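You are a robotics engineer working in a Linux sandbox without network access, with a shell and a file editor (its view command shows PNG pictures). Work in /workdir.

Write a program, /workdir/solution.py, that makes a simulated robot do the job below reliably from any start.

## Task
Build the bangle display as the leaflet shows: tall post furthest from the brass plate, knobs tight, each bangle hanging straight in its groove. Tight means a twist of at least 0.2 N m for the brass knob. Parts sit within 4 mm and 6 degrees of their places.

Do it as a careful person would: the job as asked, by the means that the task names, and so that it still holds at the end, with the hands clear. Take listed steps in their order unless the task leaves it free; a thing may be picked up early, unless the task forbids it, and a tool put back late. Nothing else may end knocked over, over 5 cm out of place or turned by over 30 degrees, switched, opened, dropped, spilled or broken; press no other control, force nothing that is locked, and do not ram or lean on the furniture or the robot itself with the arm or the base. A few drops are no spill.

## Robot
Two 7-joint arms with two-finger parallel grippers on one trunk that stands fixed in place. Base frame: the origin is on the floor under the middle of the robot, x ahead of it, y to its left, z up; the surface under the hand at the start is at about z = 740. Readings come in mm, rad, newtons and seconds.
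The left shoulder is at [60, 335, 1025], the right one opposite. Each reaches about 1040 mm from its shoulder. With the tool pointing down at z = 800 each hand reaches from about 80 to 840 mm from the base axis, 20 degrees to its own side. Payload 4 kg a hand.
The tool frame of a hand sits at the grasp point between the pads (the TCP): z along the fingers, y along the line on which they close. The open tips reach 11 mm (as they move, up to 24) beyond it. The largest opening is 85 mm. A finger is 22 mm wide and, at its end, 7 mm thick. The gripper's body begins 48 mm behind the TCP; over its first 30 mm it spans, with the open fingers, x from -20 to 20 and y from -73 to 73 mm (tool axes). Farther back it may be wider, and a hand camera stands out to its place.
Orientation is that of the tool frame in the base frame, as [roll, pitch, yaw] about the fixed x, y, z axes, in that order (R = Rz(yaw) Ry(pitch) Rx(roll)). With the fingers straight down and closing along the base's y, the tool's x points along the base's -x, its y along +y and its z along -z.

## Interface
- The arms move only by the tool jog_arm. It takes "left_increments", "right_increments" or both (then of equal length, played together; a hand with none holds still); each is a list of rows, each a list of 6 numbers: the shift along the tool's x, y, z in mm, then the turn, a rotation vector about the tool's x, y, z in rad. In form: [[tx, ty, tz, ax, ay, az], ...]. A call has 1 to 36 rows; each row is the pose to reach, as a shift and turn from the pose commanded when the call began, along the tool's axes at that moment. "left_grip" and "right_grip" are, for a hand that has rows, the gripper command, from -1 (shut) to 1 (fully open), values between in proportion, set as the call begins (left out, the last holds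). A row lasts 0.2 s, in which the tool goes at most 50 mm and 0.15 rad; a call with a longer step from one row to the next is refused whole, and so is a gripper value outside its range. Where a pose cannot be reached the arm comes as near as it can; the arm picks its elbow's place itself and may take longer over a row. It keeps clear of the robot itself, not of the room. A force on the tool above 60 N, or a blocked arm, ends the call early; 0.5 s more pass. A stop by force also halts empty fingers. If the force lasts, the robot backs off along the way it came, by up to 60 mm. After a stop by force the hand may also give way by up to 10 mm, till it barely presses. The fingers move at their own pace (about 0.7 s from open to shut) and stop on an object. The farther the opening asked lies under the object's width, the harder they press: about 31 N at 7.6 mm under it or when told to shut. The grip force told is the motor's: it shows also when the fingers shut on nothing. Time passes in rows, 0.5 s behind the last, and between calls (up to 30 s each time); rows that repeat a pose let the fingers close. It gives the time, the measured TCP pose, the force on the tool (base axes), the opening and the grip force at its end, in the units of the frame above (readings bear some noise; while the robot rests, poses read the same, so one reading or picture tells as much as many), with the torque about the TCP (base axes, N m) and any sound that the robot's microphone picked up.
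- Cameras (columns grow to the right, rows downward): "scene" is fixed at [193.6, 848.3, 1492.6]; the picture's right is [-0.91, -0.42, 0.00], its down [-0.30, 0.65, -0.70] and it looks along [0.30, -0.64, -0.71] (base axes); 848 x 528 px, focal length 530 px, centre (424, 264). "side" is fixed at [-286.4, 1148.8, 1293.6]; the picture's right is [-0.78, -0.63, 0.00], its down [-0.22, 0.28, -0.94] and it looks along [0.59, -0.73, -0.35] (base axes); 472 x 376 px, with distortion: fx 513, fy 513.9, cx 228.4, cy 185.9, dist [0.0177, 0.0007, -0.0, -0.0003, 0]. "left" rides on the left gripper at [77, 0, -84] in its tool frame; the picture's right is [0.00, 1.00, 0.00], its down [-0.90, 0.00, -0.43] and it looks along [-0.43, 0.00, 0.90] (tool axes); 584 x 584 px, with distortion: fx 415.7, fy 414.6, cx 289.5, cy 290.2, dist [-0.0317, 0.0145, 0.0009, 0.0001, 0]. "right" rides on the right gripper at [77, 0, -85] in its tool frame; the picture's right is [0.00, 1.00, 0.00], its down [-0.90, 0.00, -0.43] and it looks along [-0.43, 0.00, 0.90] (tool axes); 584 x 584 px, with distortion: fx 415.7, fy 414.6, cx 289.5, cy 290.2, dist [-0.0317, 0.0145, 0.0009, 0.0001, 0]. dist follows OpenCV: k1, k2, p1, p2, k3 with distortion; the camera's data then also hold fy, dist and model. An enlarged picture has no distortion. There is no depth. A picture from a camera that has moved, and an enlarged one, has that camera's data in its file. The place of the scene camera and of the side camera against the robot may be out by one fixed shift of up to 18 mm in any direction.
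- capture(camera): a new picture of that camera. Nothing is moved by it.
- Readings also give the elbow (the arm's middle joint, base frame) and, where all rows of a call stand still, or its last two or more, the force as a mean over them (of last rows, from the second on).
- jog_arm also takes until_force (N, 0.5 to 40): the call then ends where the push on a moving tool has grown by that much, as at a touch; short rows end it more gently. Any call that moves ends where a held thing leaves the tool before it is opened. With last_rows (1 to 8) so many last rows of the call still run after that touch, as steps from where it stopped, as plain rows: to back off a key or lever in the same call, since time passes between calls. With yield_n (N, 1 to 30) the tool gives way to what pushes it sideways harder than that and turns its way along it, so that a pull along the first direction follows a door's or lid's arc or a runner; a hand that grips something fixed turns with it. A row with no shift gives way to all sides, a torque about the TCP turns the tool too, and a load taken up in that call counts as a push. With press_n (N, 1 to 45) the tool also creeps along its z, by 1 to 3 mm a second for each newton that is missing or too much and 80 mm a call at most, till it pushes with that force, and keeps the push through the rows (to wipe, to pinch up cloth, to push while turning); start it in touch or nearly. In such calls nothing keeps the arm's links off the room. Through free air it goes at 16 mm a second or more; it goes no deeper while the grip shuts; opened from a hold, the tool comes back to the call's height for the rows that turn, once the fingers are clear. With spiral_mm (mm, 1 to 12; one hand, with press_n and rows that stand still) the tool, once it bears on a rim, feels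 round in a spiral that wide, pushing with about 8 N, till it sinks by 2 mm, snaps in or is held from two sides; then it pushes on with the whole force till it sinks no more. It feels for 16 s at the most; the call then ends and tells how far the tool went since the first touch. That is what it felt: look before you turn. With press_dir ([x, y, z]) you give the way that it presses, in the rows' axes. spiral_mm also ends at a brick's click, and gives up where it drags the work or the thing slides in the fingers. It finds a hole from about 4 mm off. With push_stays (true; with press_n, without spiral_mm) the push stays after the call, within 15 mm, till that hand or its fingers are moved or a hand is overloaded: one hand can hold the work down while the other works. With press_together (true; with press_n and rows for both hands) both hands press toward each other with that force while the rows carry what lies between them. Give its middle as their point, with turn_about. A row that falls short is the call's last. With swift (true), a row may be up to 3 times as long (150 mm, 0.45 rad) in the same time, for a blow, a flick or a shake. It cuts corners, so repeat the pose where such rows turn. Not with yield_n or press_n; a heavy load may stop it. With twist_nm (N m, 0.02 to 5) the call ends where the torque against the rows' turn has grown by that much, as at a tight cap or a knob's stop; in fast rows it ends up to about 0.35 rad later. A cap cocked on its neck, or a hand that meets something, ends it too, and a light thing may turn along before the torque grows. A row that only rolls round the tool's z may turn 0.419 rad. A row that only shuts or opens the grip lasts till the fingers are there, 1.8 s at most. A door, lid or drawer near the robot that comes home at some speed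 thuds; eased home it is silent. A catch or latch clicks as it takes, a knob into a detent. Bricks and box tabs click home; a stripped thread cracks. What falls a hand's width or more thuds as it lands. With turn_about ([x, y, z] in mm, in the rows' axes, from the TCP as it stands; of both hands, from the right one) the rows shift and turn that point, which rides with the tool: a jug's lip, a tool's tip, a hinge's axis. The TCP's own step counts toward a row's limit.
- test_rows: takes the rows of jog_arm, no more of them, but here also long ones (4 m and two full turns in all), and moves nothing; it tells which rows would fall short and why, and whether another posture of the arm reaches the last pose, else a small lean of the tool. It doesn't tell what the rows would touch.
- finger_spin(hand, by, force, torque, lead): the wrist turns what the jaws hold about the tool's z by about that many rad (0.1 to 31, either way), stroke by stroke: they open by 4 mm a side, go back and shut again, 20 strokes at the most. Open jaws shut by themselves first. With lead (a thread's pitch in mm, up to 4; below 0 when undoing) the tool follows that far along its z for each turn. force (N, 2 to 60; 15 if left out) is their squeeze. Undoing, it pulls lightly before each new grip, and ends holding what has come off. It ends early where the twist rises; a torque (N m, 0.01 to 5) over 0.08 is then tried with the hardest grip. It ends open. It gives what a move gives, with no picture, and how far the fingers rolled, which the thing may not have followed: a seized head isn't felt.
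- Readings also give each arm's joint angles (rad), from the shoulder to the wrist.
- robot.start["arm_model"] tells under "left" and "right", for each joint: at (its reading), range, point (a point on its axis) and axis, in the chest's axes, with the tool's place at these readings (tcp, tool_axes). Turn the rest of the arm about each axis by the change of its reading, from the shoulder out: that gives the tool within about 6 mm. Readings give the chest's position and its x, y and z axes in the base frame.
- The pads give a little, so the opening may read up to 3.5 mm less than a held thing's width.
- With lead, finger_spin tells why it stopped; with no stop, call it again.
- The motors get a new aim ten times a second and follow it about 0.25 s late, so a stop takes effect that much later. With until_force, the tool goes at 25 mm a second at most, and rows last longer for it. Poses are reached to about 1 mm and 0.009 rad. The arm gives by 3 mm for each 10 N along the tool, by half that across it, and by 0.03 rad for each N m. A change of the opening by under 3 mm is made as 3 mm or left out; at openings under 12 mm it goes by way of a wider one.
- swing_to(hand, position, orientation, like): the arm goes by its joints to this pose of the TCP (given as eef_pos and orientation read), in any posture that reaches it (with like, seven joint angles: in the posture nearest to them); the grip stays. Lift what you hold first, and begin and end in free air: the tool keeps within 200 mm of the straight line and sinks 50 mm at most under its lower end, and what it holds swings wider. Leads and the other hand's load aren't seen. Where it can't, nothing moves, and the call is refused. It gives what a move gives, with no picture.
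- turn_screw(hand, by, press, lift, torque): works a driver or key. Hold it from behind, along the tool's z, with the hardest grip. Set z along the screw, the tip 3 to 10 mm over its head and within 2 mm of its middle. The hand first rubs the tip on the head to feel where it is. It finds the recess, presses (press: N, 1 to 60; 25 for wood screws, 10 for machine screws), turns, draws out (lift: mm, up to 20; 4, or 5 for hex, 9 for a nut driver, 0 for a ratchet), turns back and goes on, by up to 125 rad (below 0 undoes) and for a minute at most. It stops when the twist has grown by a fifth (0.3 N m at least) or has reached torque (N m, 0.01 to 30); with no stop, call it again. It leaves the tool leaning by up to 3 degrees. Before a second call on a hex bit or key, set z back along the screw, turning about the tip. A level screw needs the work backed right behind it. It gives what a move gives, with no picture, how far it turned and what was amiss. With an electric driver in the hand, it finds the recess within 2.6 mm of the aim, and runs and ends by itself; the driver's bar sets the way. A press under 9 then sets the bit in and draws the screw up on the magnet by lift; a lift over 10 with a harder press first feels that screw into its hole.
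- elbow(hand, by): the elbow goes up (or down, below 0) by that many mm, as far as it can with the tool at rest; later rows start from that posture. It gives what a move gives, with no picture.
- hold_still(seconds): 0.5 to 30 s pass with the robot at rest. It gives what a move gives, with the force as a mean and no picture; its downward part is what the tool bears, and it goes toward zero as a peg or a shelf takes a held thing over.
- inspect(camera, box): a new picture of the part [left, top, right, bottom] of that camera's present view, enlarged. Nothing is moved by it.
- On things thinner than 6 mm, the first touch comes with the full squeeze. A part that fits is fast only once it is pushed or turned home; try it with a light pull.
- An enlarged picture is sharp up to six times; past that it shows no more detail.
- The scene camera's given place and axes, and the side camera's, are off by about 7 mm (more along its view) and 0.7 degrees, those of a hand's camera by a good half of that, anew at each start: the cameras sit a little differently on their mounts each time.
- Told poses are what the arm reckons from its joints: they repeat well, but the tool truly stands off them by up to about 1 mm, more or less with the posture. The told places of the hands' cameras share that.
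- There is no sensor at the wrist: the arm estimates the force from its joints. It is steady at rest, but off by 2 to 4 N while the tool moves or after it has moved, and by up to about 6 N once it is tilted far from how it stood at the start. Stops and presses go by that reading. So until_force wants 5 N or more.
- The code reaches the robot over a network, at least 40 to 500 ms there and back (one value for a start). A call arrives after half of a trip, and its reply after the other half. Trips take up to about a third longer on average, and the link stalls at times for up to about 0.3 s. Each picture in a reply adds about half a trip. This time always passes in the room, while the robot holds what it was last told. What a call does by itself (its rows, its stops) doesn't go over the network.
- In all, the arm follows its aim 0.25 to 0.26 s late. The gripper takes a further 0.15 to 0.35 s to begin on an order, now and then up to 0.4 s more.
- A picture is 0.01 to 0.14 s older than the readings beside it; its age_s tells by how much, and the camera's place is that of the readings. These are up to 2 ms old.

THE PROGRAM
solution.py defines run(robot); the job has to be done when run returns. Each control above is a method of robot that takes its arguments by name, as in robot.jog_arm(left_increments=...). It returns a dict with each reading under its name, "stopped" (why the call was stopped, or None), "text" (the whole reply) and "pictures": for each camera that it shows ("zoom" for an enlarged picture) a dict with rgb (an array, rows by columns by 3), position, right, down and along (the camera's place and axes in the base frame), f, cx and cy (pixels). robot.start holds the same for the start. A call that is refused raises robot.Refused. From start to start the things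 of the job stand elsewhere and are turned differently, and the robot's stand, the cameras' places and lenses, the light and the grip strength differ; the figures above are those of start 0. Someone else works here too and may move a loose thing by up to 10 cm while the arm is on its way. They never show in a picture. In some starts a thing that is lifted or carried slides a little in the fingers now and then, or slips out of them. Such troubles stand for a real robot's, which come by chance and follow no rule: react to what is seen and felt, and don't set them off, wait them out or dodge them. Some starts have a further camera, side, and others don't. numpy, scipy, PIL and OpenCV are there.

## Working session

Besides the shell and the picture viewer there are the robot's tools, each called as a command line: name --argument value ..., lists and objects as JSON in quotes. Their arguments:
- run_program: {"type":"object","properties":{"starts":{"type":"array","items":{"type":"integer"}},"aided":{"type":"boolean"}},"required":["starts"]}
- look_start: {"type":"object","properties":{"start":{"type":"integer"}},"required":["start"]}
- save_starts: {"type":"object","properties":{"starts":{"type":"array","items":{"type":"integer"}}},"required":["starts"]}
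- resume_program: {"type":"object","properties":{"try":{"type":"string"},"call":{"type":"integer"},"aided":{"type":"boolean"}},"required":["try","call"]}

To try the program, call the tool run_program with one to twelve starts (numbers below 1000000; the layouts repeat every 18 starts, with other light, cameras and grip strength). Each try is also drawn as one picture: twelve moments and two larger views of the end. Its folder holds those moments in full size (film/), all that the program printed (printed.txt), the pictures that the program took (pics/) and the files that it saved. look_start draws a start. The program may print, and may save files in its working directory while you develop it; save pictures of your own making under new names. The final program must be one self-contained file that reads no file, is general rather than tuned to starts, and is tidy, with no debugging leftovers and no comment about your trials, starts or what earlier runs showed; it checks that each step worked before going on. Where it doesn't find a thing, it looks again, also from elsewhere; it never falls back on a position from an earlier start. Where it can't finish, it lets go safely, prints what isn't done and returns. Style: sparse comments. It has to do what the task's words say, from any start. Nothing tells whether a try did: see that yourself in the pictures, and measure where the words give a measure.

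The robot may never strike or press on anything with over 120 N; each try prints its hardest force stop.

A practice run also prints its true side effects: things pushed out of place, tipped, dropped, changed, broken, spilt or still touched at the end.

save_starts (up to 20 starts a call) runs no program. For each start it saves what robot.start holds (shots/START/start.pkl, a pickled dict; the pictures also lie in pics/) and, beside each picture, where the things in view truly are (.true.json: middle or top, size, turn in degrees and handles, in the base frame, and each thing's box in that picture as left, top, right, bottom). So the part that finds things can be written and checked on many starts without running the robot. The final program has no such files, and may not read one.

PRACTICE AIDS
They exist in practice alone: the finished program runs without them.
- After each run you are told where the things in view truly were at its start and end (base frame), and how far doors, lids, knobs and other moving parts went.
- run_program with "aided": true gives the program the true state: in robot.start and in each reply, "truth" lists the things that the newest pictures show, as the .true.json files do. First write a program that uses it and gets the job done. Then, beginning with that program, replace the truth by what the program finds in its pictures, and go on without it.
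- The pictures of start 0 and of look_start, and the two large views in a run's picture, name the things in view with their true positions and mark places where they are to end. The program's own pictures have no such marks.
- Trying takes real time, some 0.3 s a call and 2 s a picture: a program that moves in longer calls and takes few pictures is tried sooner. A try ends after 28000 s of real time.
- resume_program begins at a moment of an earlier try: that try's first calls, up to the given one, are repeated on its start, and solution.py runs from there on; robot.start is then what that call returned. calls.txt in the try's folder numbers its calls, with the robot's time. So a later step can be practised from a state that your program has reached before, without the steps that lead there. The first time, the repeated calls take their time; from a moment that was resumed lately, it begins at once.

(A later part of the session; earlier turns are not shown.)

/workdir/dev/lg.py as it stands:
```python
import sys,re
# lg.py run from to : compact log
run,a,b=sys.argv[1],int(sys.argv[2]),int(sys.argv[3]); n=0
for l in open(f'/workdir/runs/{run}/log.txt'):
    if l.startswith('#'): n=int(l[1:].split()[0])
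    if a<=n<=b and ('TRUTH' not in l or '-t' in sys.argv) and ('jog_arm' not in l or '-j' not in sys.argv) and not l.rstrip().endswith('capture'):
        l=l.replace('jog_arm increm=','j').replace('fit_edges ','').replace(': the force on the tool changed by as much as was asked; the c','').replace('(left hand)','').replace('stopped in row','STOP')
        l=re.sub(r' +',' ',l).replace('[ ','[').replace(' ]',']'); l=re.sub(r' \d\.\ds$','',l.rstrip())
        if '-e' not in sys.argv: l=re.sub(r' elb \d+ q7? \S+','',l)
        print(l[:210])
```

run_program --starts '[18,19,20,21,22,23,25,26,27,29,31,32]' --aided true

```text
start 18: the program ran to its end; ended at 729 s after 387 calls; force stops 0; side effects: none; picture: runs/012_start18/film.png
truly, at the start (base frame, mm): display plinth middle [450.0, 183.0, 755.0], turned -68.0 degrees; short post middle [351.0, 404.0, 828.0], turned -89.0 degrees; velvet bar middle [425.0, 554.0, 764.0], turned 1.0 degrees; green chunky bangle middle [368.0, -141.0, 786.0], turned -92.0 degrees; green chunky bangle middle [471.0, -177.0, 786.0], turned -92.0 degrees; blue chunky bangle middle [475.0, -81.0, 786.0], turned -92.0 degrees; blue chunky bangle middle [372.0, -47.0, 786.0], turned -92.0 degrees; purple chunky bangle middle [366.0, -205.0, 786.0], turned -92.0 degrees; purple chunky bangle middle [473.0, -114.0, 786.0], turned -92.0 degrees; tall post middle [501.0, 405.0, 873.0], turned -89.0 degrees; velvet bar middle [426.0, 479.0, 764.0], turned 1.0 degrees; red chunky bangle middle [371.0, -79.0, 786.0], turned -92.0 degrees; red chunky bangle middle [470.0, -209.0, 786.0], turned -92.0 degrees; orange chunky bangle middle [472.0, -146.0, 786.0], turned -92.0 degrees; orange chunky bangle middle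 [367.0, -173.0, 786.0], turned -92.0 degrees; yellow chunky bangle middle [476.0, -49.0, 786.0], turned -92.0 degrees
truly, at the end (base frame, mm): display plinth middle [450.0, 183.0, 755.0], turned -68.0 degrees; short post middle [406.0, 165.0, 827.0], turned -68.0 degrees; velvet bar middle [495.0, 201.0, 967.0], turned -67.0 degrees; green chunky bangle middle [423.0, 124.0, 862.0], turned -68.0 degrees; green chunky bangle middle [389.0, 208.0, 862.0], turned -68.0 degrees; blue chunky bangle middle [376.0, 238.0, 862.0], turned -68.0 degrees; blue chunky bangle middle [435.0, 93.0, 862.0], turned -68.0 degrees; purple chunky bangle middle [364.0, 268.0, 862.0], turned -68.0 degrees; purple chunky bangle middle [448.0, 62.0, 862.0], turned -68.0 degrees; tall post middle [494.0, 201.0, 872.0], turned -68.0 degrees; velvet bar middle [406.0, 165.0, 877.0], turned -68.0 degrees; red chunky bangle middle [477.0, 243.0, 952.0], turned -68.0 degrees; red chunky bangle middle [512.0, 160.0, 952.0], turned -68.0 degrees; orange chunky bangle middle [525.0, 129.0, 952.0], turned -68.0 degrees; orange chunky bangle middle [465.0, 273.0, 952.0], turned -68.0 degrees; yellow chunky bangle middle [536.0, 99.0, 952.0], turned -68.0 degrees
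#387 The display is built.

start 19: the program ran to its end; ended at 784 s after 410 calls; force stops 0; side effects: none; picture: runs/012_start19/film.png
truly, at the start (base frame, mm): display plinth middle [579.0, 141.0, 755.0], turned -82.0 degrees; short post middle [415.0, 367.0, 828.0], turned -95.0 degrees; velvet bar middle [554.0, 494.0, 764.0], turned 174.0 degrees; green chunky bangle middle [456.0, -185.0, 786.0], turned -85.0 degrees; green chunky bangle middle [563.0, -209.0, 786.0], turned -85.0 degrees; blue chunky bangle middle [555.0, -113.0, 786.0], turned -85.0 degrees; blue chunky bangle middle [449.0, -90.0, 786.0], turned -85.0 degrees; purple chunky bangle middle [461.0, -249.0, 786.0], turned -85.0 degrees; purple chunky bangle middle [558.0, -146.0, 786.0], turned -85.0 degrees; tall post middle [564.0, 353.0, 873.0], turned -95.0 degrees; velvet bar middle [497.0, 434.0, 764.0], turned -5.0 degrees; red chunky bangle middle [451.0, -122.0, 786.0], turned -85.0 degrees; red chunky bangle middle [565.0, -240.0, 786.0], turned -85.0 degrees; orange chunky bangle middle [560.0, -178.0, 786.0], turned -85.0 degrees; orange chunky bangle middle [459.0, -217.0, 786.0], turned -85.0 degrees; yellow chunky bangle middle [553.0, -81.0, 786.0], turned -85.0 degrees
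truly, at the end (base frame, mm): display plinth middle [579.0, 141.0, 755.0], turned -82.0 degrees; short post middle [532.0, 135.0, 827.0], turned -82.0 degrees; velvet bar middle [627.0, 148.0, 967.0], turned 99.0 degrees; green chunky bangle middle [538.0, 90.0, 862.0], turned -82.0 degrees; green chunky bangle middle [526.0, 179.0, 862.0], turned -82.0 degrees; blue chunky bangle middle [543.0, 58.0, 862.0], turned -82.0 degrees; blue chunky bangle middle [521.0, 212.0, 862.0], turned -82.0 degrees; purple chunky bangle middle [516.0, 245.0, 862.0], turned -82.0 degrees; purple chunky bangle middle [547.0, 25.0, 862.0], turned -83.0 degrees; tall post middle [627.0, 148.0, 872.0], turned -81.0 degrees; velvet bar middle [532.0, 135.0, 877.0], turned -82.0 degrees; red chunky bangle middle [634.0, 104.0, 952.0], turned -81.0 degrees; red chunky bangle middle [620.0, 193.0, 952.0], turned -81.0 degrees; orange chunky bangle middle [639.0, 71.0, 952.0], turned -81.0 degrees; orange chunky bangle middle [614.0, 226.0, 952.0], turned -81.0 degrees; yellow chunky bangle middle [644.0, 39.0, 952.0], turned -81.0 degrees
#410 The display is built.

start 20: the program ran to its end; ended at 856 s after 411 calls; force stops 0; side effects: none; picture: runs/012_start20/film.png
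truly, at the start (base frame, mm): display plinth middle [528.0, 121.0, 755.0], turned -94.0 degrees; short post middle [349.0, 417.0, 828.0], turned -99.0 degrees; velvet bar middle [445.0, 554.0, 764.0], turned -9.0 degrees; green chunky bangle middle [402.0, -152.0, 786.0], turned -91.0 degrees; green chunky bangle middle [506.0, -185.0, 786.0], turned -91.0 degrees; blue chunky bangle middle [507.0, -89.0, 786.0], turned -91.0 degrees; blue chunky bangle middle [403.0, -58.0, 786.0], turned -91.0 degrees; purple chunky bangle middle [401.0, -216.0, 786.0], turned -91.0 degrees; purple chunky bangle middle [507.0, -123.0, 786.0], turned -91.0 degrees; tall post middle [497.0, 395.0, 873.0], turned -99.0 degrees; velvet bar middle [434.0, 480.0, 764.0], turned -9.0 degrees; red chunky bangle middle [403.0, -90.0, 786.0], turned -91.0 degrees; red chunky bangle middle [505.0, -217.0, 786.0], turned -91.0 degrees; orange chunky bangle middle [506.0, -155.0, 786.0], turned -91.0 degrees; orange chunky bangle middle [402.0, -184.0, 786.0], turned -91.0 degrees; yellow chunky bangle middle [507.0, -57.0, 786.0], turned -91.0 degrees
truly, at the end (base frame, mm): display plinth middle [528.0, 121.0, 755.0], turned -94.0 degrees; short post middle [480.0, 125.0, 827.0], turned -95.0 degrees; velvet bar middle [576.0, 118.0, 967.0], turned -94.0 degrees; green chunky bangle middle [477.0, 80.0, 862.0], turned -93.0 degrees; green chunky bangle middle [483.0, 170.0, 862.0], turned -93.0 degrees; blue chunky bangle middle [475.0, 47.0, 862.0], turned -93.0 degrees; blue chunky bangle middle [485.0, 203.0, 862.0], turned -93.0 degrees; purple chunky bangle middle [487.0, 236.0, 862.0], turned -93.0 degrees; purple chunky bangle middle [474.0, 14.0, 862.0], turned -92.0 degrees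; tall post middle [576.0, 118.0, 872.0], turned -96.0 degrees; velvet bar middle [480.0, 125.0, 877.0], turned -93.0 degrees; red chunky bangle middle [579.0, 163.0, 952.0], turned -94.0 degrees; red chunky bangle middle [573.0, 73.0, 952.0], turned -93.0 degrees; orange chunky bangle middle [570.0, 41.0, 952.0], turned -94.0 degrees; orange chunky bangle middle [580.0, 196.0, 952.0], turned -93.0 degrees; yellow chunky bangle middle [568.0, 7.0, 952.0], turned -93.0 degrees
#153 the tall knob: the knob is not where it was
#411 The display is built.

start 21: the program ran to its end; ended at 916 s after 420 calls; force stops 0; side effects: none; picture: runs/012_start21/film.png
truly, at the start (base frame, mm): display plinth middle [569.0, 134.0, 755.0], turned -97.0 degrees; short post middle [427.0, 351.0, 828.0], turned -84.0 degrees; velvet bar middle [469.0, 528.0, 764.0], turned 23.0 degrees; green chunky bangle middle [472.0, -202.0, 786.0], turned -90.0 degrees; green chunky bangle middle [576.0, -234.0, 786.0], turned -90.0 degrees; blue chunky bangle middle [576.0, -138.0, 786.0], turned -90.0 degrees; blue chunky bangle middle [473.0, -107.0, 786.0], turned -90.0 degrees; purple chunky bangle middle [472.0, -266.0, 786.0], turned -90.0 degrees; purple chunky bangle middle [576.0, -172.0, 786.0], turned -90.0 degrees; tall post middle [577.0, 366.0, 873.0], turned -84.0 degrees; velvet bar middle [494.0, 433.0, 764.0], turned 6.0 degrees; red chunky bangle middle [472.0, -139.0, 786.0], turned -90.0 degrees; red chunky bangle middle [576.0, -266.0, 786.0], turned -90.0 degrees; orange chunky bangle middle [576.0, -204.0, 786.0], turned -90.0 degrees; orange chunky bangle middle [472.0, -234.0, 786.0], turned -90.0 degrees; yellow chunky bangle middle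 [577.0, -106.0, 786.0], turned -90.0 degrees
truly, at the end (base frame, mm): display plinth middle [569.0, 134.0, 755.0], turned -97.0 degrees; short post middle [521.0, 139.0, 827.0], turned -95.0 degrees; velvet bar middle [616.0, 128.0, 967.0], turned -97.0 degrees; green chunky bangle middle [516.0, 95.0, 862.0], turned -97.0 degrees; green chunky bangle middle [526.0, 185.0, 862.0], turned -96.0 degrees; blue chunky bangle middle [530.0, 217.0, 862.0], turned -97.0 degrees; blue chunky bangle middle [512.0, 62.0, 862.0], turned -97.0 degrees; purple chunky bangle middle [534.0, 251.0, 862.0], turned -97.0 degrees; purple chunky bangle middle [509.0, 29.0, 862.0], turned -97.0 degrees; tall post middle [616.0, 128.0, 872.0], turned -97.0 degrees; velvet bar middle [521.0, 140.0, 877.0], turned -96.0 degrees; red chunky bangle middle [611.0, 83.0, 952.0], turned -97.0 degrees; red chunky bangle middle [621.0, 173.0, 952.0], turned -97.0 degrees; orange chunky bangle middle [607.0, 50.0, 952.0], turned -97.0 degrees; orange chunky bangle middle [625.0, 206.0, 952.0], turned -98.0 degrees; yellow chunky bangle middle [604.0, 19.0, 952.0], turned -95.0 degrees
#420 The display is built.

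start 22: the program ran to its end; ended at 130 s after 87 calls; force stops 0; side effects: none; picture: runs/012_start22/film.png
truly, at the start (base frame, mm): display plinth middle [470.0, 173.0, 755.0], turned -83.0 degrees; short post middle [330.0, 357.0, 828.0], turned -89.0 degrees; velvet bar middle [402.0, 509.0, 764.0], turned 1.0 degrees; green chunky bangle middle [389.0, -180.0, 786.0], turned -99.0 degrees; green chunky bangle middle [487.0, -227.0, 786.0], turned -99.0 degrees; blue chunky bangle middle [501.0, -133.0, 786.0], turned -99.0 degrees; blue chunky bangle middle [403.0, -87.0, 786.0], turned -99.0 degrees; purple chunky bangle middle [380.0, -244.0, 786.0], turned -99.0 degrees; purple chunky bangle middle [497.0, -166.0, 786.0], turned -99.0 degrees; tall post middle [480.0, 360.0, 873.0], turned -89.0 degrees; velvet bar middle [381.0, 443.0, 764.0], turned 2.0 degrees; red chunky bangle middle [398.0, -118.0, 786.0], turned -99.0 degrees; red chunky bangle middle [482.0, -259.0, 786.0], turned -99.0 degrees; orange chunky bangle middle [492.0, -197.0, 786.0], turned -99.0 degrees; orange chunky bangle middle [384.0, -212.0, 786.0], turned -99.0 degrees; yellow chunky bangle middle [506.0, -101.0, 786.0], turned -99.0 degrees
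truly, at the end (base frame, mm): display plinth middle [470.0, 173.0, 755.0], turned -83.0 degrees; short post middle [422.0, 167.0, 827.0], turned -82.0 degrees; velvet bar middle [402.0, 509.0, 764.0], turned 1.0 degrees; green chunky bangle middle [389.0, -180.0, 786.0], turned -99.0 degrees; green chunky bangle middle [487.0, -227.0, 786.0], turned -99.0 degrees; blue chunky bangle middle [501.0, -133.0, 786.0], turned -99.0 degrees; blue chunky bangle middle [403.0, -87.0, 786.0], turned -99.0 degrees; purple chunky bangle middle [380.0, -244.0, 786.0], turned -99.0 degrees; purple chunky bangle middle [497.0, -166.0, 786.0], turned -99.0 degrees; tall post middle [517.0, 179.0, 872.0], turned -83.0 degrees; velvet bar middle [385.0, 435.0, 766.0], turned -4.0 degrees; red chunky bangle middle [398.0, -118.0, 786.0], turned -99.0 degrees; red chunky bangle middle [482.0, -259.0, 786.0], turned -99.0 degrees; orange chunky bangle middle [492.0, -197.0, 786.0], turned -99.0 degrees; orange chunky bangle middle [384.0, -212.0, 786.0], turned -99.0 degrees; yellow chunky bangle middle [506.0, -101.0, 786.0], turned -99.0 degrees
#59 the short bar: it slipped out of the fingers
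#72 the short bar: the fingers missed the bar
#79 the short bar: the fingers missed the bar
#86 the short bar: the fingers missed the bar
#87 Not done: the short bar, the tall bar, the short knob, the tall knob, straightening the short bar, straightening the tall bar, the green bangle at the

start 23: the program ran to its end; ended at 100 s after 50 calls; force stops 0; side effects: none; picture: runs/012_start23/film.png
truly, at the start (base frame, mm): display plinth middle [477.0, 149.0, 755.0], turned -101.0 degrees; short post middle [314.0, 382.0, 828.0], turned -98.0 degrees; velvet bar middle [379.0, 569.0, 762.0], turned -30.0 degrees; green chunky bangle middle [400.0, -133.0, 786.0], turned -90.0 degrees; green chunky bangle middle [503.0, -165.0, 786.0], turned -90.0 degrees; blue chunky bangle middle [504.0, -69.0, 786.0], turned -90.0 degrees; blue chunky bangle middle [400.0, -38.0, 786.0], turned -90.0 degrees; purple chunky bangle middle [399.0, -197.0, 786.0], turned -90.0 degrees; purple chunky bangle middle [504.0, -102.0, 786.0], turned -90.0 degrees; tall post middle [463.0, 362.0, 873.0], turned -98.0 degrees; velvet bar middle [394.0, 425.0, 764.0], turned 173.0 degrees; red chunky bangle middle [400.0, -70.0, 786.0], turned -90.0 degrees; red chunky bangle middle [503.0, -197.0, 786.0], turned -90.0 degrees; orange chunky bangle middle [504.0, -134.0, 786.0], turned -90.0 degrees; orange chunky bangle middle [399.0, -165.0, 786.0], turned -90.0 degrees; yellow chunky bangle middle [504.0, -37.0, 786.0], turned -90.0 degrees
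truly, at the end (base frame, mm): display plinth middle [477.0, 149.0, 755.0], turned -101.0 degrees; short post middle [345.0, 194.0, 750.0], turned -23.0 degrees; velvet bar middle [379.0, 569.0, 762.0], turned -30.0 degrees; green chunky bangle middle [400.0, -133.0, 786.0], turned -90.0 degrees; green chunky bangle middle [503.0, -165.0, 786.0], turned -90.0 degrees; blue chunky bangle middle [504.0, -69.0, 786.0], turned -90.0 degrees; blue chunky bangle middle [400.0, -38.0, 786.0], turned -90.0 degrees; purple chunky bangle middle [399.0, -197.0, 786.0], turned -90.0 degrees; purple chunky bangle middle [504.0, -102.0, 786.0], turned -90.0 degrees; tall post middle [463.0, 362.0, 873.0], turned -98.0 degrees; velvet bar middle [394.0, 425.0, 764.0], turned 173.0 degrees; red chunky bangle middle [400.0, -70.0, 786.0], turned -90.0 degrees; red chunky bangle middle [503.0, -197.0, 786.0], turned -90.0 degrees; orange chunky bangle middle [504.0, -134.0, 786.0], turned -90.0 degrees; orange chunky bangle middle [399.0, -165.0, 786.0], turned -90.0 degrees; yellow chunky bangle middle [504.0, -37.0, 786.0], turned -90.0 degrees
#34 the short post: the post does not go home
#37 the short post: the post cannot be made out in the hand
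#40 the short post: the post cannot be made out in the hand
#49 the short post: the post is not where it was
#50 Not done: the short post, the tall post, the short bar, the tall bar, the short knob, the tall knob, straightening the short bar, straightening the ta

start 25: the program ran to its end; ended at 945 s after 430 calls; force stops 0; side effects: none; picture: runs/012_start25/film.png
truly, at the start (base frame, mm): display plinth middle [491.0, 145.0, 755.0], turned -107.0 degrees; short post middle [356.0, 395.0, 828.0], turned -89.0 degrees; velvet bar middle [484.0, 593.0, 761.0], turned 172.0 degrees; green chunky bangle middle [389.0, -148.0, 786.0], turned -91.0 degrees; green chunky bangle middle [492.0, -182.0, 786.0], turned -91.0 degrees; blue chunky bangle middle [494.0, -86.0, 786.0], turned -91.0 degrees; blue chunky bangle middle [390.0, -54.0, 786.0], turned -91.0 degrees; purple chunky bangle middle [388.0, -212.0, 786.0], turned -91.0 degrees; purple chunky bangle middle [493.0, -120.0, 786.0], turned -91.0 degrees; tall post middle [506.0, 397.0, 873.0], turned -89.0 degrees; velvet bar middle [430.0, 471.0, 764.0], turned 1.0 degrees; red chunky bangle middle [390.0, -86.0, 786.0], turned -91.0 degrees; red chunky bangle middle [492.0, -214.0, 786.0], turned -91.0 degrees; orange chunky bangle middle [493.0, -152.0, 786.0], turned -91.0 degrees; orange chunky bangle middle [388.0, -180.0, 786.0], turned -91.0 degrees; yellow chunky bangle middle [494.0, -54.0, 786.0], turned -91.0 degrees
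truly, at the end (base frame, mm): display plinth middle [491.0, 145.0, 755.0], turned -107.0 degrees; short post middle [445.0, 159.0, 827.0], turned -105.0 degrees; velvet bar middle [537.0, 131.0, 967.0], turned 73.0 degrees; green chunky bangle middle [433.0, 115.0, 862.0], turned -105.0 degrees; green chunky bangle middle [458.0, 202.0, 862.0], turned -105.0 degrees; blue chunky bangle middle [466.0, 234.0, 862.0], turned -105.0 degrees; blue chunky bangle middle [424.0, 83.0, 862.0], turned -106.0 degrees; purple chunky bangle middle [475.0, 266.0, 862.0], turned -105.0 degrees; purple chunky bangle middle [415.0, 51.0, 862.0], turned -105.0 degrees; tall post middle [537.0, 131.0, 872.0], turned -106.0 degrees; velvet bar middle [445.0, 159.0, 877.0], turned -105.0 degrees; red chunky bangle middle [550.0, 174.0, 952.0], turned -106.0 degrees; red chunky bangle middle [524.0, 88.0, 952.0], turned -106.0 degrees; orange chunky bangle middle [514.0, 56.0, 952.0], turned -107.0 degrees; orange chunky bangle middle [560.0, 205.0, 952.0], turned -107.0 degrees; yellow chunky bangle middle [504.0, 25.0, 952.0], turned -106.0 degrees
#88 the tall bar: it slipped out of the fingers
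#99 the tall bar: the fingers met something at the bar
#101 the tall bar: the bar is not where it was
#430 The display is built.

start 26: the program ran to its end; ended at 589 s after 267 calls; force stops 0; side effects: none; picture: runs/012_start26/film.png
truly, at the start (base frame, mm): display plinth middle [591.0, 103.0, 755.0], turned -95.0 degrees; short post middle [420.0, 308.0, 828.0], turned -95.0 degrees; velvet bar middle [507.0, 452.0, 764.0], turned -5.0 degrees; green chunky bangle middle [423.0, -246.0, 786.0], turned -78.0 degrees; green chunky bangle middle [531.0, -255.0, 786.0], turned -78.0 degrees; blue chunky bangle middle [511.0, -161.0, 786.0], turned -78.0 degrees; blue chunky bangle middle [403.0, -153.0, 786.0], turned -78.0 degrees; purple chunky bangle middle [436.0, -308.0, 786.0], turned -78.0 degrees; purple chunky bangle middle [518.0, -194.0, 786.0], turned -78.0 degrees; tall post middle [570.0, 296.0, 873.0], turned -95.0 degrees; velvet bar middle [501.0, 377.0, 764.0], turned -5.0 degrees; red chunky bangle middle [409.0, -184.0, 786.0], turned -78.0 degrees; red chunky bangle middle [538.0, -286.0, 786.0], turned -78.0 degrees; orange chunky bangle middle [525.0, -225.0, 786.0], turned -78.0 degrees; orange chunky bangle middle [429.0, -277.0, 786.0], turned -78.0 degrees; yellow chunky bangle middle [504.0, -130.0, 786.0], turned -78.0 degrees
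truly, at the end (base frame, mm): display plinth middle [591.0, 103.0, 755.0], turned -95.0 degrees; short post middle [543.0, 108.0, 827.0], turned -94.0 degrees; velvet bar middle [639.0, 99.0, 967.0], turned -95.0 degrees; green chunky bangle middle [548.0, 152.0, 862.0], turned -95.0 degrees; green chunky bangle middle [539.0, 62.0, 862.0], turned -95.0 degrees; blue chunky bangle middle [511.0, -160.0, 786.0], turned -78.0 degrees; blue chunky bangle middle [403.0, -153.0, 786.0], turned -78.0 degrees; purple chunky bangle middle [436.0, -307.0, 786.0], turned -78.0 degrees; purple chunky bangle middle [518.0, -194.0, 786.0], turned -78.0 degrees; tall post middle [639.0, 99.0, 872.0], turned -95.0 degrees; velvet bar middle [543.0, 108.0, 877.0], turned -96.0 degrees; red chunky bangle middle [635.0, 53.0, 952.0], turned -95.0 degrees; red chunky bangle middle [537.0, -286.0, 786.0], turned -78.0 degrees; orange chunky bangle middle [525.0, -225.0, 786.0], turned -78.0 degrees; orange chunky bangle middle [429.0, -276.0, 786.0], turned -78.0 degrees; yellow chunky bangle middle [504.0, -129.0, 786.0], turned -78.0 degrees
#266 the red bangle at the left: the hand has no room there
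#266 the red bangle at the left: the hand has no room there
#266 the red bangle at the left: the hand has no room there
#266 the red bangle at the left: the hand has no room there
#267 Not done: the red bangle at the left, the blue bangle at the right, the blue bangle at the left, the orange bangle at the right, the orange bangle at

start 27: the program ran to its end; ended at 862 s after 394 calls; force stops 0; side effects: none; picture: runs/012_start27/film.png
truly, at the start (base frame, mm): display plinth middle [488.0, 207.0, 755.0], turned -104.0 degrees; short post middle [414.0, 399.0, 828.0], turned -86.0 degrees; velvet bar middle [479.0, 553.0, 764.0], turned 4.0 degrees; green chunky bangle middle [410.0, -127.0, 786.0], turned -92.0 degrees; green chunky bangle middle [513.0, -162.0, 786.0], turned -92.0 degrees; blue chunky bangle middle [516.0, -66.0, 786.0], turned -92.0 degrees; blue chunky bangle middle [413.0, -32.0, 786.0], turned -92.0 degrees; purple chunky bangle middle [408.0, -191.0, 786.0], turned -92.0 degrees; purple chunky bangle middle [515.0, -99.0, 786.0], turned -92.0 degrees; tall post middle [564.0, 409.0, 873.0], turned -86.0 degrees; velvet bar middle [484.0, 479.0, 764.0], turned 4.0 degrees; red chunky bangle middle [412.0, -64.0, 786.0], turned -92.0 degrees; red chunky bangle middle [512.0, -194.0, 786.0], turned -92.0 degrees; orange chunky bangle middle [514.0, -131.0, 786.0], turned -92.0 degrees; orange chunky bangle middle [409.0, -159.0, 786.0], turned -92.0 degrees; yellow chunky bangle middle [517.0, -34.0, 786.0], turned -92.0 degrees
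truly, at the end (base frame, mm): display plinth middle [488.0, 207.0, 755.0], turned -104.0 degrees; short post middle [442.0, 219.0, 827.0], turned -104.0 degrees; velvet bar middle [535.0, 195.0, 967.0], turned -104.0 degrees; green chunky bangle middle [430.0, 176.0, 862.0], turned -105.0 degrees; green chunky bangle middle [452.0, 263.0, 862.0], turned -105.0 degrees; blue chunky bangle middle [461.0, 295.0, 862.0], turned -105.0 degrees; blue chunky bangle middle [422.0, 143.0, 862.0], turned -104.0 degrees; purple chunky bangle middle [469.0, 327.0, 862.0], turned -105.0 degrees; purple chunky bangle middle [415.0, 111.0, 862.0], turned -104.0 degrees; tall post middle [535.0, 195.0, 872.0], turned -103.0 degrees; velvet bar middle [441.0, 219.0, 877.0], turned -104.0 degrees; red chunky bangle middle [524.0, 151.0, 952.0], turned -104.0 degrees; red chunky bangle middle [546.0, 239.0, 952.0], turned -104.0 degrees; orange chunky bangle middle [516.0, 119.0, 952.0], turned -104.0 degrees; orange chunky bangle middle [553.0, 271.0, 952.0], turned -104.0 degrees; yellow chunky bangle middle [508.0, 88.0, 952.0], turned -104.0 degrees
#394 The display is built.

start 29: the program ran to its end; ended at 787 s after 404 calls; force stops 0; side effects: none; picture: runs/012_start29/film.png
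truly, at the start (base frame, mm): display plinth middle [525.0, 197.0, 755.0], turned -83.0 degrees; short post middle [433.0, 409.0, 828.0], turned -96.0 degrees; velvet bar middle [523.0, 550.0, 764.0], turned -6.0 degrees; green chunky bangle middle [438.0, -130.0, 786.0], turned -88.0 degrees; green chunky bangle middle [544.0, -158.0, 786.0], turned -88.0 degrees; blue chunky bangle middle [540.0, -62.0, 786.0], turned -88.0 degrees; blue chunky bangle middle [435.0, -36.0, 786.0], turned -88.0 degrees; purple chunky bangle middle [441.0, -194.0, 786.0], turned -88.0 degrees; purple chunky bangle middle [541.0, -96.0, 786.0], turned -88.0 degrees; tall post middle [582.0, 393.0, 873.0], turned -96.0 degrees; velvet bar middle [371.0, 387.0, 764.0], turned -99.0 degrees; red chunky bangle middle [436.0, -68.0, 786.0], turned -88.0 degrees; red chunky bangle middle [545.0, -190.0, 786.0], turned -88.0 degrees; orange chunky bangle middle [542.0, -128.0, 786.0], turned -88.0 degrees; orange chunky bangle middle [440.0, -162.0, 786.0], turned -88.0 degrees; yellow chunky bangle middle [538.0, -30.0, 786.0], turned -88.0 degrees
truly, at the end (base frame, mm): display plinth middle [525.0, 197.0, 755.0], turned -83.0 degrees; short post middle [478.0, 191.0, 827.0], turned -83.0 degrees; velvet bar middle [573.0, 203.0, 967.0], turned -84.0 degrees; green chunky bangle middle [482.0, 147.0, 862.0], turned -84.0 degrees; green chunky bangle middle [472.0, 236.0, 862.0], turned -84.0 degrees; blue chunky bangle middle [468.0, 269.0, 862.0], turned -83.0 degrees; blue chunky bangle middle [486.0, 114.0, 862.0], turned -83.0 degrees; purple chunky bangle middle [464.0, 302.0, 862.0], turned -83.0 degrees; purple chunky bangle middle [490.0, 80.0, 862.0], turned -83.0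 degrees; tall post middle [573.0, 203.0, 872.0], turned -81.0 degrees; velvet bar middle [477.0, 191.0, 877.0], turned 97.0 degrees; red chunky bangle middle [578.0, 158.0, 952.0], turned -84.0 degrees; red chunky bangle middle [568.0, 248.0, 952.0], turned -84.0 degrees; orange chunky bangle middle [581.0, 125.0, 952.0], turned -83.0 degrees; orange chunky bangle middle [564.0, 281.0, 952.0], turned -83.0 degrees; yellow chunky bangle middle [585.0, 94.0, 952.0], turned -84.0 degrees
#404 The display is built.

start 31: the program ran to its end; ended at 807 s after 412 calls; force stops 0; side effects: none; picture: runs/012_start31/film.png
truly, at the start (base frame, mm): display plinth middle [469.0, 145.0, 755.0], turned -60.0 degrees; short post middle [379.0, 400.0, 828.0], turned -95.0 degrees; velvet bar middle [405.0, 566.0, 764.0], turned -178.0 degrees; green chunky bangle middle [402.0, -153.0, 786.0], turned -86.0 degrees; green chunky bangle middle [508.0, -177.0, 786.0], turned -86.0 degrees; blue chunky bangle middle [501.0, -81.0, 786.0], turned -86.0 degrees; blue chunky bangle middle [395.0, -59.0, 786.0], turned -86.0 degrees; purple chunky bangle middle [407.0, -217.0, 786.0], turned -86.0 degrees; purple chunky bangle middle [503.0, -114.0, 786.0], turned -86.0 degrees; tall post middle [529.0, 387.0, 873.0], turned -95.0 degrees; velvet bar middle [460.0, 468.0, 764.0], turned -5.0 degrees; red chunky bangle middle [397.0, -90.0, 786.0], turned -86.0 degrees; red chunky bangle middle [511.0, -209.0, 786.0], turned -86.0 degrees; orange chunky bangle middle [506.0, -146.0, 786.0], turned -86.0 degrees; orange chunky bangle middle [404.0, -185.0, 786.0], turned -86.0 degrees; yellow chunky bangle middle [498.0, -49.0, 786.0], turned -86.0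 degrees
truly, at the end (base frame, mm): display plinth middle [469.0, 145.0, 755.0], turned -60.0 degrees; short post middle [427.0, 121.0, 827.0], turned -59.0 degrees; velvet bar middle [510.0, 169.0, 967.0], turned 119.0 degrees; green chunky bangle middle [451.0, 83.0, 862.0], turned -59.0 degrees; green chunky bangle middle [405.0, 160.0, 862.0], turned -59.0 degrees; blue chunky bangle middle [467.0, 55.0, 862.0], turned -59.0 degrees; blue chunky bangle middle [388.0, 188.0, 862.0], turned -59.0 degrees; purple chunky bangle middle [370.0, 217.0, 862.0], turned -58.0 degrees; purple chunky bangle middle [485.0, 26.0, 862.0], turned -59.0 degrees; tall post middle [510.0, 169.0, 872.0], turned -59.0 degrees; velvet bar middle [428.0, 121.0, 877.0], turned -59.0 degrees; red chunky bangle middle [532.0, 130.0, 952.0], turned -61.0 degrees; red chunky bangle middle [488.0, 209.0, 952.0], turned -61.0 degrees; orange chunky bangle middle [548.0, 101.0, 952.0], turned -61.0 degrees; orange chunky bangle middle [472.0, 238.0, 952.0], turned -61.0 degrees; yellow chunky bangle middle [563.0, 73.0, 952.0], turned -60.0 degrees
#160 the tall knob: it slipped out of the fingers
#412 The display is built.

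start 32: the program ran to its end; ended at 897 s after 397 calls; force stops 0; side effects: none; picture: runs/012_start32/film.png
truly, at the start (base frame, mm): display plinth middle [500.0, 175.0, 755.0], turned -66.0 degrees; short post middle [343.0, 405.0, 828.0], turned -89.0 degrees; velvet bar middle [416.0, 555.0, 764.0], turned 1.0 degrees; green chunky bangle middle [427.0, -133.0, 786.0], turned -98.0 degrees; green chunky bangle middle [526.0, -180.0, 786.0], turned -98.0 degrees; blue chunky bangle middle [540.0, -85.0, 786.0], turned -98.0 degrees; blue chunky bangle middle [441.0, -39.0, 786.0], turned -98.0 degrees; purple chunky bangle middle [418.0, -196.0, 786.0], turned -98.0 degrees; purple chunky bangle middle [535.0, -118.0, 786.0], turned -98.0 degrees; tall post middle [493.0, 406.0, 873.0], turned -89.0 degrees; velvet bar middle [417.0, 480.0, 764.0], turned 1.0 degrees; red chunky bangle middle [436.0, -71.0, 786.0], turned -98.0 degrees; red chunky bangle middle [521.0, -211.0, 786.0], turned -98.0 degrees; orange chunky bangle middle [530.0, -149.0, 786.0], turned -98.0 degrees; orange chunky bangle middle [423.0, -165.0, 786.0], turned -98.0 degrees; yellow chunky bangle middle [544.0, -53.0, 786.0], turned -98.0 degrees
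truly, at the end (base frame, mm): display plinth middle [500.0, 175.0, 755.0], turned -66.0 degrees; short post middle [456.0, 156.0, 827.0], turned -66.0 degrees; velvet bar middle [543.0, 195.0, 967.0], turned -65.0 degrees; green chunky bangle middle [475.0, 115.0, 862.0], turned -66.0 degrees; green chunky bangle middle [438.0, 197.0, 862.0], turned -65.0 degrees; blue chunky bangle middle [488.0, 85.0, 862.0], turned -66.0 degrees; blue chunky bangle middle [424.0, 227.0, 862.0], turned -65.0 degrees; purple chunky bangle middle [410.0, 258.0, 862.0], turned -65.0 degrees; purple chunky bangle middle [502.0, 55.0, 862.0], turned -66.0 degrees; tall post middle [543.0, 194.0, 872.0], turned -65.0 degrees; velvet bar middle [456.0, 156.0, 877.0], turned -66.0 degrees; red chunky bangle middle [562.0, 154.0, 952.0], turned -66.0 degrees; red chunky bangle middle [525.0, 235.0, 952.0], turned -65.0 degrees; orange chunky bangle middle [576.0, 124.0, 952.0], turned -65.0 degrees; orange chunky bangle middle [511.0, 266.0, 952.0], turned -66.0 degrees; yellow chunky bangle middle [589.0, 94.0, 952.0], turned -65.0 degrees
#397 The display is built.
```

```bash
cd /workdir
python3 dev/sum.py 012 | grep -v "Knob q.* d\[-[3-5]\|display is built\|post HELD \[ *-\?[0-2]\.. *-\?[01]\.. *-[12]\..\]" | cut -c1-130
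```

```text
## 012_start18
  #45 tall post HELD [-2.6 -0.  -0.6] [-0.2, -0.6, 0.4]
  #315 orange left orange q0.86 d[ 2.1 -4.9  0. ]
## 012_start19
  #23 short post HELD [-2.7  1.  -0.5] [-0.0, -0.4, 0.4]
  #44 tall post HELD [-2.6  0.6  0.9] [-0.2, -0.4, -0.1]
## 012_start20
  #23 short post HELD [-2.3  1.1  0.3] [0.1, -0.4, -0.2]
  #40 tall post HELD [ 0.7  0.7 -3.1] [-0.0, 0.6, -0.1]
  #153 tall knob Knob q0.13 d[6.9 1.6 0. ]
  #153 tall knob !!!!! the tall knob: the knob is not where it was
  #301 blue right HELD [-1.2  1.8  2.2] [0.0, -0.0, -0.1]
  #372 purple left HELD [-0.8  2.3  2.2] [0.0, 0.0, -0.3]
## 012_start21
## 012_start22
  #59 short bar !!!!! the short bar: it slipped out of the fingers
  #72 short bar !!!!! the short bar: the fingers missed the bar
  #79 short bar !!!!! the short bar: the fingers missed the bar
  #86 short bar !!!!! the short bar: the fingers missed the bar
  #87 short bar !!!!! Not done: the short bar, the tall bar, the short knob, the tall knob, straightening 
## 012_start23
  #24 short post FreePost q0.69 d[ -2.    0.1 -13.2]
  #24 short post HELD [ 1.4  0.1 13.2] [0.1, 1.2, -0.1]
  #25 short post HELD [ 1.7  0.4 11.7] [0.2, 1.5, 0.2]
  #30 short post spiral=4 -> [432.5 153.2 914.2] yaw 82 lean 1 off [ 3.1 -2.7 -3.8] F [0.  1.  8.8] o 14.0 
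  #32 short post spiral=6 -> [437.2 155.2 909. ] yaw 86 lean 2 off [ 4.9  2.5 -4.5] F [-1.8  0.5 10.2] o 14
  #34 short post !!!!! the short post: the post does not go home
  #36 short post FreePost q0.41 d[-9.6 -1.1 -1.2]
  #36 short post FreePost q0.51 d[-29.1  -1.6  -4.4]
  #36 short post HELD [30.9 -1.2 15.3] [-0.3, 13.3, 0.5]
  #37 short post FreePost q0.29 d[0.1 0.1 0. ]
  #37 short post FreePost q0.25 d[ 1.9  0.4 -4.4]
  #37 short post !!!!! the short post: the post cannot be made out in the hand
  #39 short post FreePost q0.52 d[-11.8  -2.9   0.9]
  #39 short post HELD [42.2 -4.2 11.7] [-1.2, 17.7, 0.9]
  #40 short post FreePost q0.33 d[ 0.6 -0.1 -0.9]
  #40 short post FreePost q0.33 d[-19.9   1.1   1. ]
  #40 short post !!!!! the short post: the post cannot be made out in the hand
  #42 short post FreePost q0.40 d[-13.9  -1.5   1.5]
  #42 short post FreePost q0.47 d[-12.8  -2.4  -1.6]
  #42 short post HELD [54.8 -6.8  9.3] [-2.3, 23.9, 0.8]
  #43 short post FreePost q0.33 d[ 0.5 -0.4 -0.4]
  #43 short post FreePost q0.40 d[-18.3   1.4  -3.5]
  #43 short post HELD [73.  -5.7  5.1] [-1.9, 29.2, 1.0]
  #43 short post Socket q0.00 d[0. 0. 0.]
  #49 short post Post q0.34 d[ 0.3 -0.4  2.8]
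  #49 short post !!!!! the short post: the post is not where it was
  #50 short post !!!!! Not done: the short post, the tall post, the short bar, the tall bar, the short knob
## 012_start25
  #28 short post HELD [-1.1 -0.1 -3. ] [-0.2, -0.1, 0.2]
  #88 tall bar !!!!! the tall bar: it slipped out of the fingers
  #99 tall bar !!!!! the tall bar: the fingers met something at the bar
  #101 tall bar Bar q0.24 d[ 0.2  6.7 -5.7]
  #101 tall bar !!!!! the tall bar: the bar is not where it was
  #119 tall bar HELD [0.8 0.2 3.3] [0.1, 1.0, 0.2]
  #305 red left HELD [-2.9  1.2 -1.1] [0.0, -0.0, -0.1]
  #365 orange left HELD [-6.8  1.2 -0.1] [0.0, 0.0, -0.0]
  #395 purple left purple q0.61 d[ 1.5 -5.4  0. ]
  #395 purple left HELD [-3.7  1.4 -0.7] [-0.0, 0.0, 0.2]
  #423 yellow left HELD [-2.3  1.4 -1.5] [-0.0, 0.0, -0.3]
## 012_start26
  #266 red left !!!!! the red bangle at the left: the hand has no room there
  #266 red left !!!!! the red bangle at the left: the hand has no room there
  #266 red left !!!!! the red bangle at the left: the hand has no room there
  #266 red left !!!!! the red bangle at the left: the hand has no room there
  #267 red left !!!!! Not done: the red bangle at the left, the blue bangle at the right, the blue bangle 
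## 012_start27
  #269 blue right blue q0.94 d[ 5.5 -0.3  0. ]
  #323 orange left HELD [-2.3 -0.3 -1.5] [-0.0, -0.0, -0.0]
## 012_start29
  #65 short bar HELD [-0.8  0.3  9.3] [0.4, 2.9, 0.0]
  #167 tall knob HELD [ 2.9 -0.7  2.1] [0.0, -0.1, 0.0]
  #282 blue right blue q0.94 d[9.2 2.1 0. ]
  #305 blue left HELD [-2.8 -0.9 -1.4] [0.0, -0.0, -0.0]
  #368 purple left HELD [-3.2 -1.   0.7] [0.0, 0.0, 0.0]
## 012_start31
  #160 tall knob !!!!! the tall knob: it slipped out of the fingers
## 012_start32
  #271 red left HELD [-3.9 -1.1 -0.9] [0.0, 0.0, 0.3]
  #315 orange right HELD [-3.3 -0.8  0.6] [0.0, 0.0, 0.3]
```

```bash
cd /workdir; python3 dev/lg.py 012_start22 50 73 -t | grep -v bangle | cut -c1-170; echo; python3 dev/lg.py 012_start23 20 37 -t | grep -v bangle| cut -c1-190
```

```text
#50 76.3 j2 -> [519.3 178.2 1040.1] yaw 97 lean 0 off [0.4 0.6 -0.7] F [1. 0.8 -0.5] o 36.1
 TRUTH tall post (517.0, 179.0, 872.0) -83.0 0
 Post q 0.77 (517.2 179.9 749.0) yaw -81.9 tilt 0.1 d [-0. 0.3 -0.6] [-0. 0.1 0.5]
===== the short bar
#52 80.0 j14 grip=0.22 -> [379.5 444.5 884.6] yaw 182 lean 0 off [-0.3 1.2 -0.1] F [0.3 -1. 1.9] o 52.0
 Bar q 0.88 (379.8 444.3 763.7) yaw 2.0 tilt 0.2 d [0. 1. 1.6] [0.5 -0.7 -0.2]
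#54 81.4 j3 -> [379.9 445.5 812.7] yaw 182 lean 0 off [0.1 1.2 0.5] F [1.1 -1.5 0.7] o 52.0
#55 82.4 j2 -> [380.2 444.4 811.8] yaw 182 lean 0 off [0.6 1.2 0.] F [0.9 -0.7 1.2] o 52.0
#56 84.6 j8 until_=7 -> [380.2 444.3 775.5] yaw 182 lean 0 off [0.6 1.1 -0.3] F [-0.5 0.1 -0.4] o 52.0
#57 86.0 j1 grip=-1.0 -> [379.9 444.1 775.8] yaw 182 lean 0 off [0.3 0.9 0.] F [-0.3 0.1 -1.1] o 40.0
#58 87.7 j5 -> [380. 444.1 836.4] yaw 182 lean 0 off [0.4 0.9 0.6] F [1.2 0.6 -1.1] o 40.0
#59 89.0 j17 -> [377.4 361. 889.8] yaw 155 lean 0 off [0. 0. 0.] F [0. 1. 1.3] o 0.0 STOP 5 : the held thing left the tool; the commanded pose is now the
!!!!! the short bar: it slipped out of the fingers
#60 90.8 j1 grip=1.0 -> [377.7 360.7 889.4] yaw 155 lean 0 off [0.3 -0.3 -0.4] F [-0.7 0.3 1.5] o 85.1
#61 92.8 j7 -> [378. 360.4 1070.2] yaw 155 lean 0 off [0.3 -0.3 0.2] F [-0.2 0.2 -1.3] o 85.1
#62 96.3 j14 -> [377.6 368.6 1012.6] yaw 90 lean 20 off [0.3 -0.1 -0.4] F [0.3 -1.4 1.5] o 85.1
 TRUTH velvet bar (385.0, 433.0, 766.0) -5.0 90
#64 100.1 j15 -> [370.2 361. 1013.1] yaw 180 lean 20 off [0.5 -0.1 0.1] F [0.1 -0.5 -0.2] o 85.1
 search wood 1.94@385,433 1.91@397,509 1.30@401,485 1.00@497,145 0.99@425,481
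 Bar q 0.72 (383.1 433.8 764.9) yaw 175.8 tilt 1.9 d [2.2 -0.5 0.9] [-1.9 -0.1 -0.2]
 Bar q 0.93 (400.0 509.6 763.0) yaw 1.5 tilt 0.1 d [2.7 0.3 -1.] [-0.1 -0.1 -2.5]
#66 102.2 j6 grip=0.22 -> [382.7 434.3 887.1] yaw 176 lean 0 off [-0.4 0.5 -0.3] F [0.4 -1.7 1.] o 52.4
 Bar q 0.60 (382.9 434.2 766.0) yaw 175.8 tilt 6.1 d [0.3 -0.4 1.] [-4.1 0.3 -0.]
#68 103.7 j3 -> [382.6 434.5 814.7] yaw 176 lean 0 off [-0.3 0.3 0.2] F [0.5 0.5 0.3] o 52.4
#69 105.9 j8 until_=7 -> [382.7 434.2 778.2] yaw 176 lean 0 off [-0.2 0. -0.3] F [0.7 -0.8 1.7] o 52.4
#70 107.8 j1 grip=-1.0 -> [382.7 434.1 778.5] yaw 176 lean 0 off [-0.2 -0.1 0.] F [1.2 -0.4 1.6] o 36.1
#71 109.0 j1 grip=0.22 -> [382.8 434.1 778.5] yaw 176 lean 0 off [-0.1 -0.1 0.] F [1.3 -0.8 1.5] o 52.4
#72 110.0 j2 -> [382.4 434.1 814.7] yaw 176 lean 0 off [-0.5 -0.1 0.2] F [0.9 -1.8 -0.9] o 52.4
!!!!! the short bar: the fingers missed the bar
#73 111.2 j3 grip=0.22 -> [382.7 434.1 888.8] yaw 176 lean 0 off [-0.2 -0.1 0.3] F [0.9 -0.2 -0.5] o 52.4

#20 37.1 j1 grip=-1.0 -> [313.7 379.7 885.4] yaw 80 lean 0 off [-0.5 -0.6 0.] F [-1.3 0.9 1.] o 14.0
#21 38.7 j5 -> [313.9 379.3 930.4] yaw 80 lean 0 off [-0.3 -1. 0.] F [-0.4 1.1 1.7] o 14.0
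#22 41.7 j12 -> [435.4 181.1 925.8] yaw 80 lean 0 off [0.6 -1.9 5.9] F [-0.7 -0.8 15.9] o 14.0
#23 42.7 j2 -> [435.4 183.1 919.8] yaw 80 lean 0 off [0.6 0.1 -0.1] F [-1.9 -0.4 15.7] o 14.0
 TRUTH short post (435.0, 184.0, 849.0) -100.0 2
 FreePost q 0.69 (434.7 182.1 770.6) yaw 80.0 tilt 1.1 d [-2. 0.1 -13.2] [0.1 1.2 -0.1]
 HELD [1.4 0.1 149.2] [0.1 1.2 -0.1]
 Plinth q 0.98 (477.1 148.7 770.3) yaw -100.3 tilt 0.0 d [-0.1 -0.3 0.4] [0. -0. -0.]
#25 42.7 inspect box=[219, 154, 346, 280]
 FreePost q 0.92 (434.4 181.8 772.1) yaw 80.2 tilt 1.4 d [-0.4 0.3 1.5] [0.1 0.3 0.2]
 HELD [1.7 0.4 147.7] [0.2 1.5 0.2]
 Socket q 0.65 (429.5 157.4 770.3) yaw -100.2 tilt 0.0 d [-0.1 -0.4 -0.] [0. -0. 0.]
#26 44.4 j3 -> [429.3 156.8 917.7] yaw 80 lean 2 off [0.3 1.5 -3.3] F [0.1 0.8 9.7] o 14.0
#27 45.4 j2 -> [428.4 155.2 917.8] yaw 80 lean 1 off [-0.6 -0.1 -3.2] F [-0.2 0.4 3.1] o 14.0
#28 46.4 j2 -> [429.6 155.7 920.9] yaw 80 lean 1 off [0.1 0.1 -0.1] F [0. 1.5 2.1] o 14.0
#29 47.5 j6 until_=6 -> [429.4 155.9 918.] yaw 80 lean 1 off [0. 0. 0.] F [-0.5 1.1 3.3] o 14.0 STOP 3
#30 64.7 j4 press_=10 spiral=4 -> [432.5 153.2 914.2] yaw 82 lean 1 off [3.1 -2.7 -3.8] F [0. 1. 8.8] o 14.0 {'the left tool went since the first touch': [3.0, -2.0, -3.5]}
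#31 65.8 j5 until_=6 -> [432.3 152.7 913.5] yaw 82 lean 1 off [0. 0. 0.] F [1.2 0.7 3.2] o 14.0 STOP 3
#32 83.0 j4 press_=10 spiral=6 -> [437.2 155.2 909.] yaw 86 lean 2 off [4.9 2.5 -4.5] F [-1.8 0.5 10.2] o 14.0 {'the left tool went since the first touch': [4.8, 2.6, -3.9]}
#33 84.5 j4 until_=6 -> [438.5 152.9 901.2] yaw 85 lean 1 off [0. 0. 0.] F [-1.5 0.8 0.1] o 14.0 STOP 4
#34 86.3 j6 -> [428.4 155.2 931.4] yaw 80 lean 1 off [-0.6 -0.1 0.4] F [0.8 1.4 1.2] o 14.0
!!!!! the short post: the post does not go home
#35 87.5 j2 -> [434.1 181.5 932.6] yaw 80 lean 1 off [-0.2 -0.2 -0.1] F [-2. 0. 2.4] o 14.0
 TRUTH short post (438.0, 202.0, 878.0) -101.0 24
 FreePost q 0.41 (433.5 173.7 783.7) yaw 80.1 tilt 2.4 d [-9.6 -1.1 -1.2] [-0.3 2.2 0.5]
 FreePost q 0.51 (430.4 154.4 780.6) yaw 79.9 tilt 11.9 d [-29.1 -1.6 -4.4] [-0.5 11.8 0.3]
 HELD [30.9 -1.2 151.3] [-0.3 13.3 0.5]
 Plinth q 0.98 (477.1 148.7 770.5) yaw -100.3 tilt 0.0 d [-0. -0.1 0.2] [0. -0. -0.]
#37 87.5 inspect box=[230, 141, 328, 239]
 FreePost q 0.29 (430.4 154.6 780.6) yaw 79.8 tilt 11.9 d [0.1 0.1 0.] [0. -0. -0.1]
 FreePost q 0.25 (430.2 155.4 775.9) yaw 79.7 tilt 11.6 d [1.9 0.4 -4.4] [0.2 -0.3 -0.2]
!!!!! the short post: the post cannot be made out in the hand
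```

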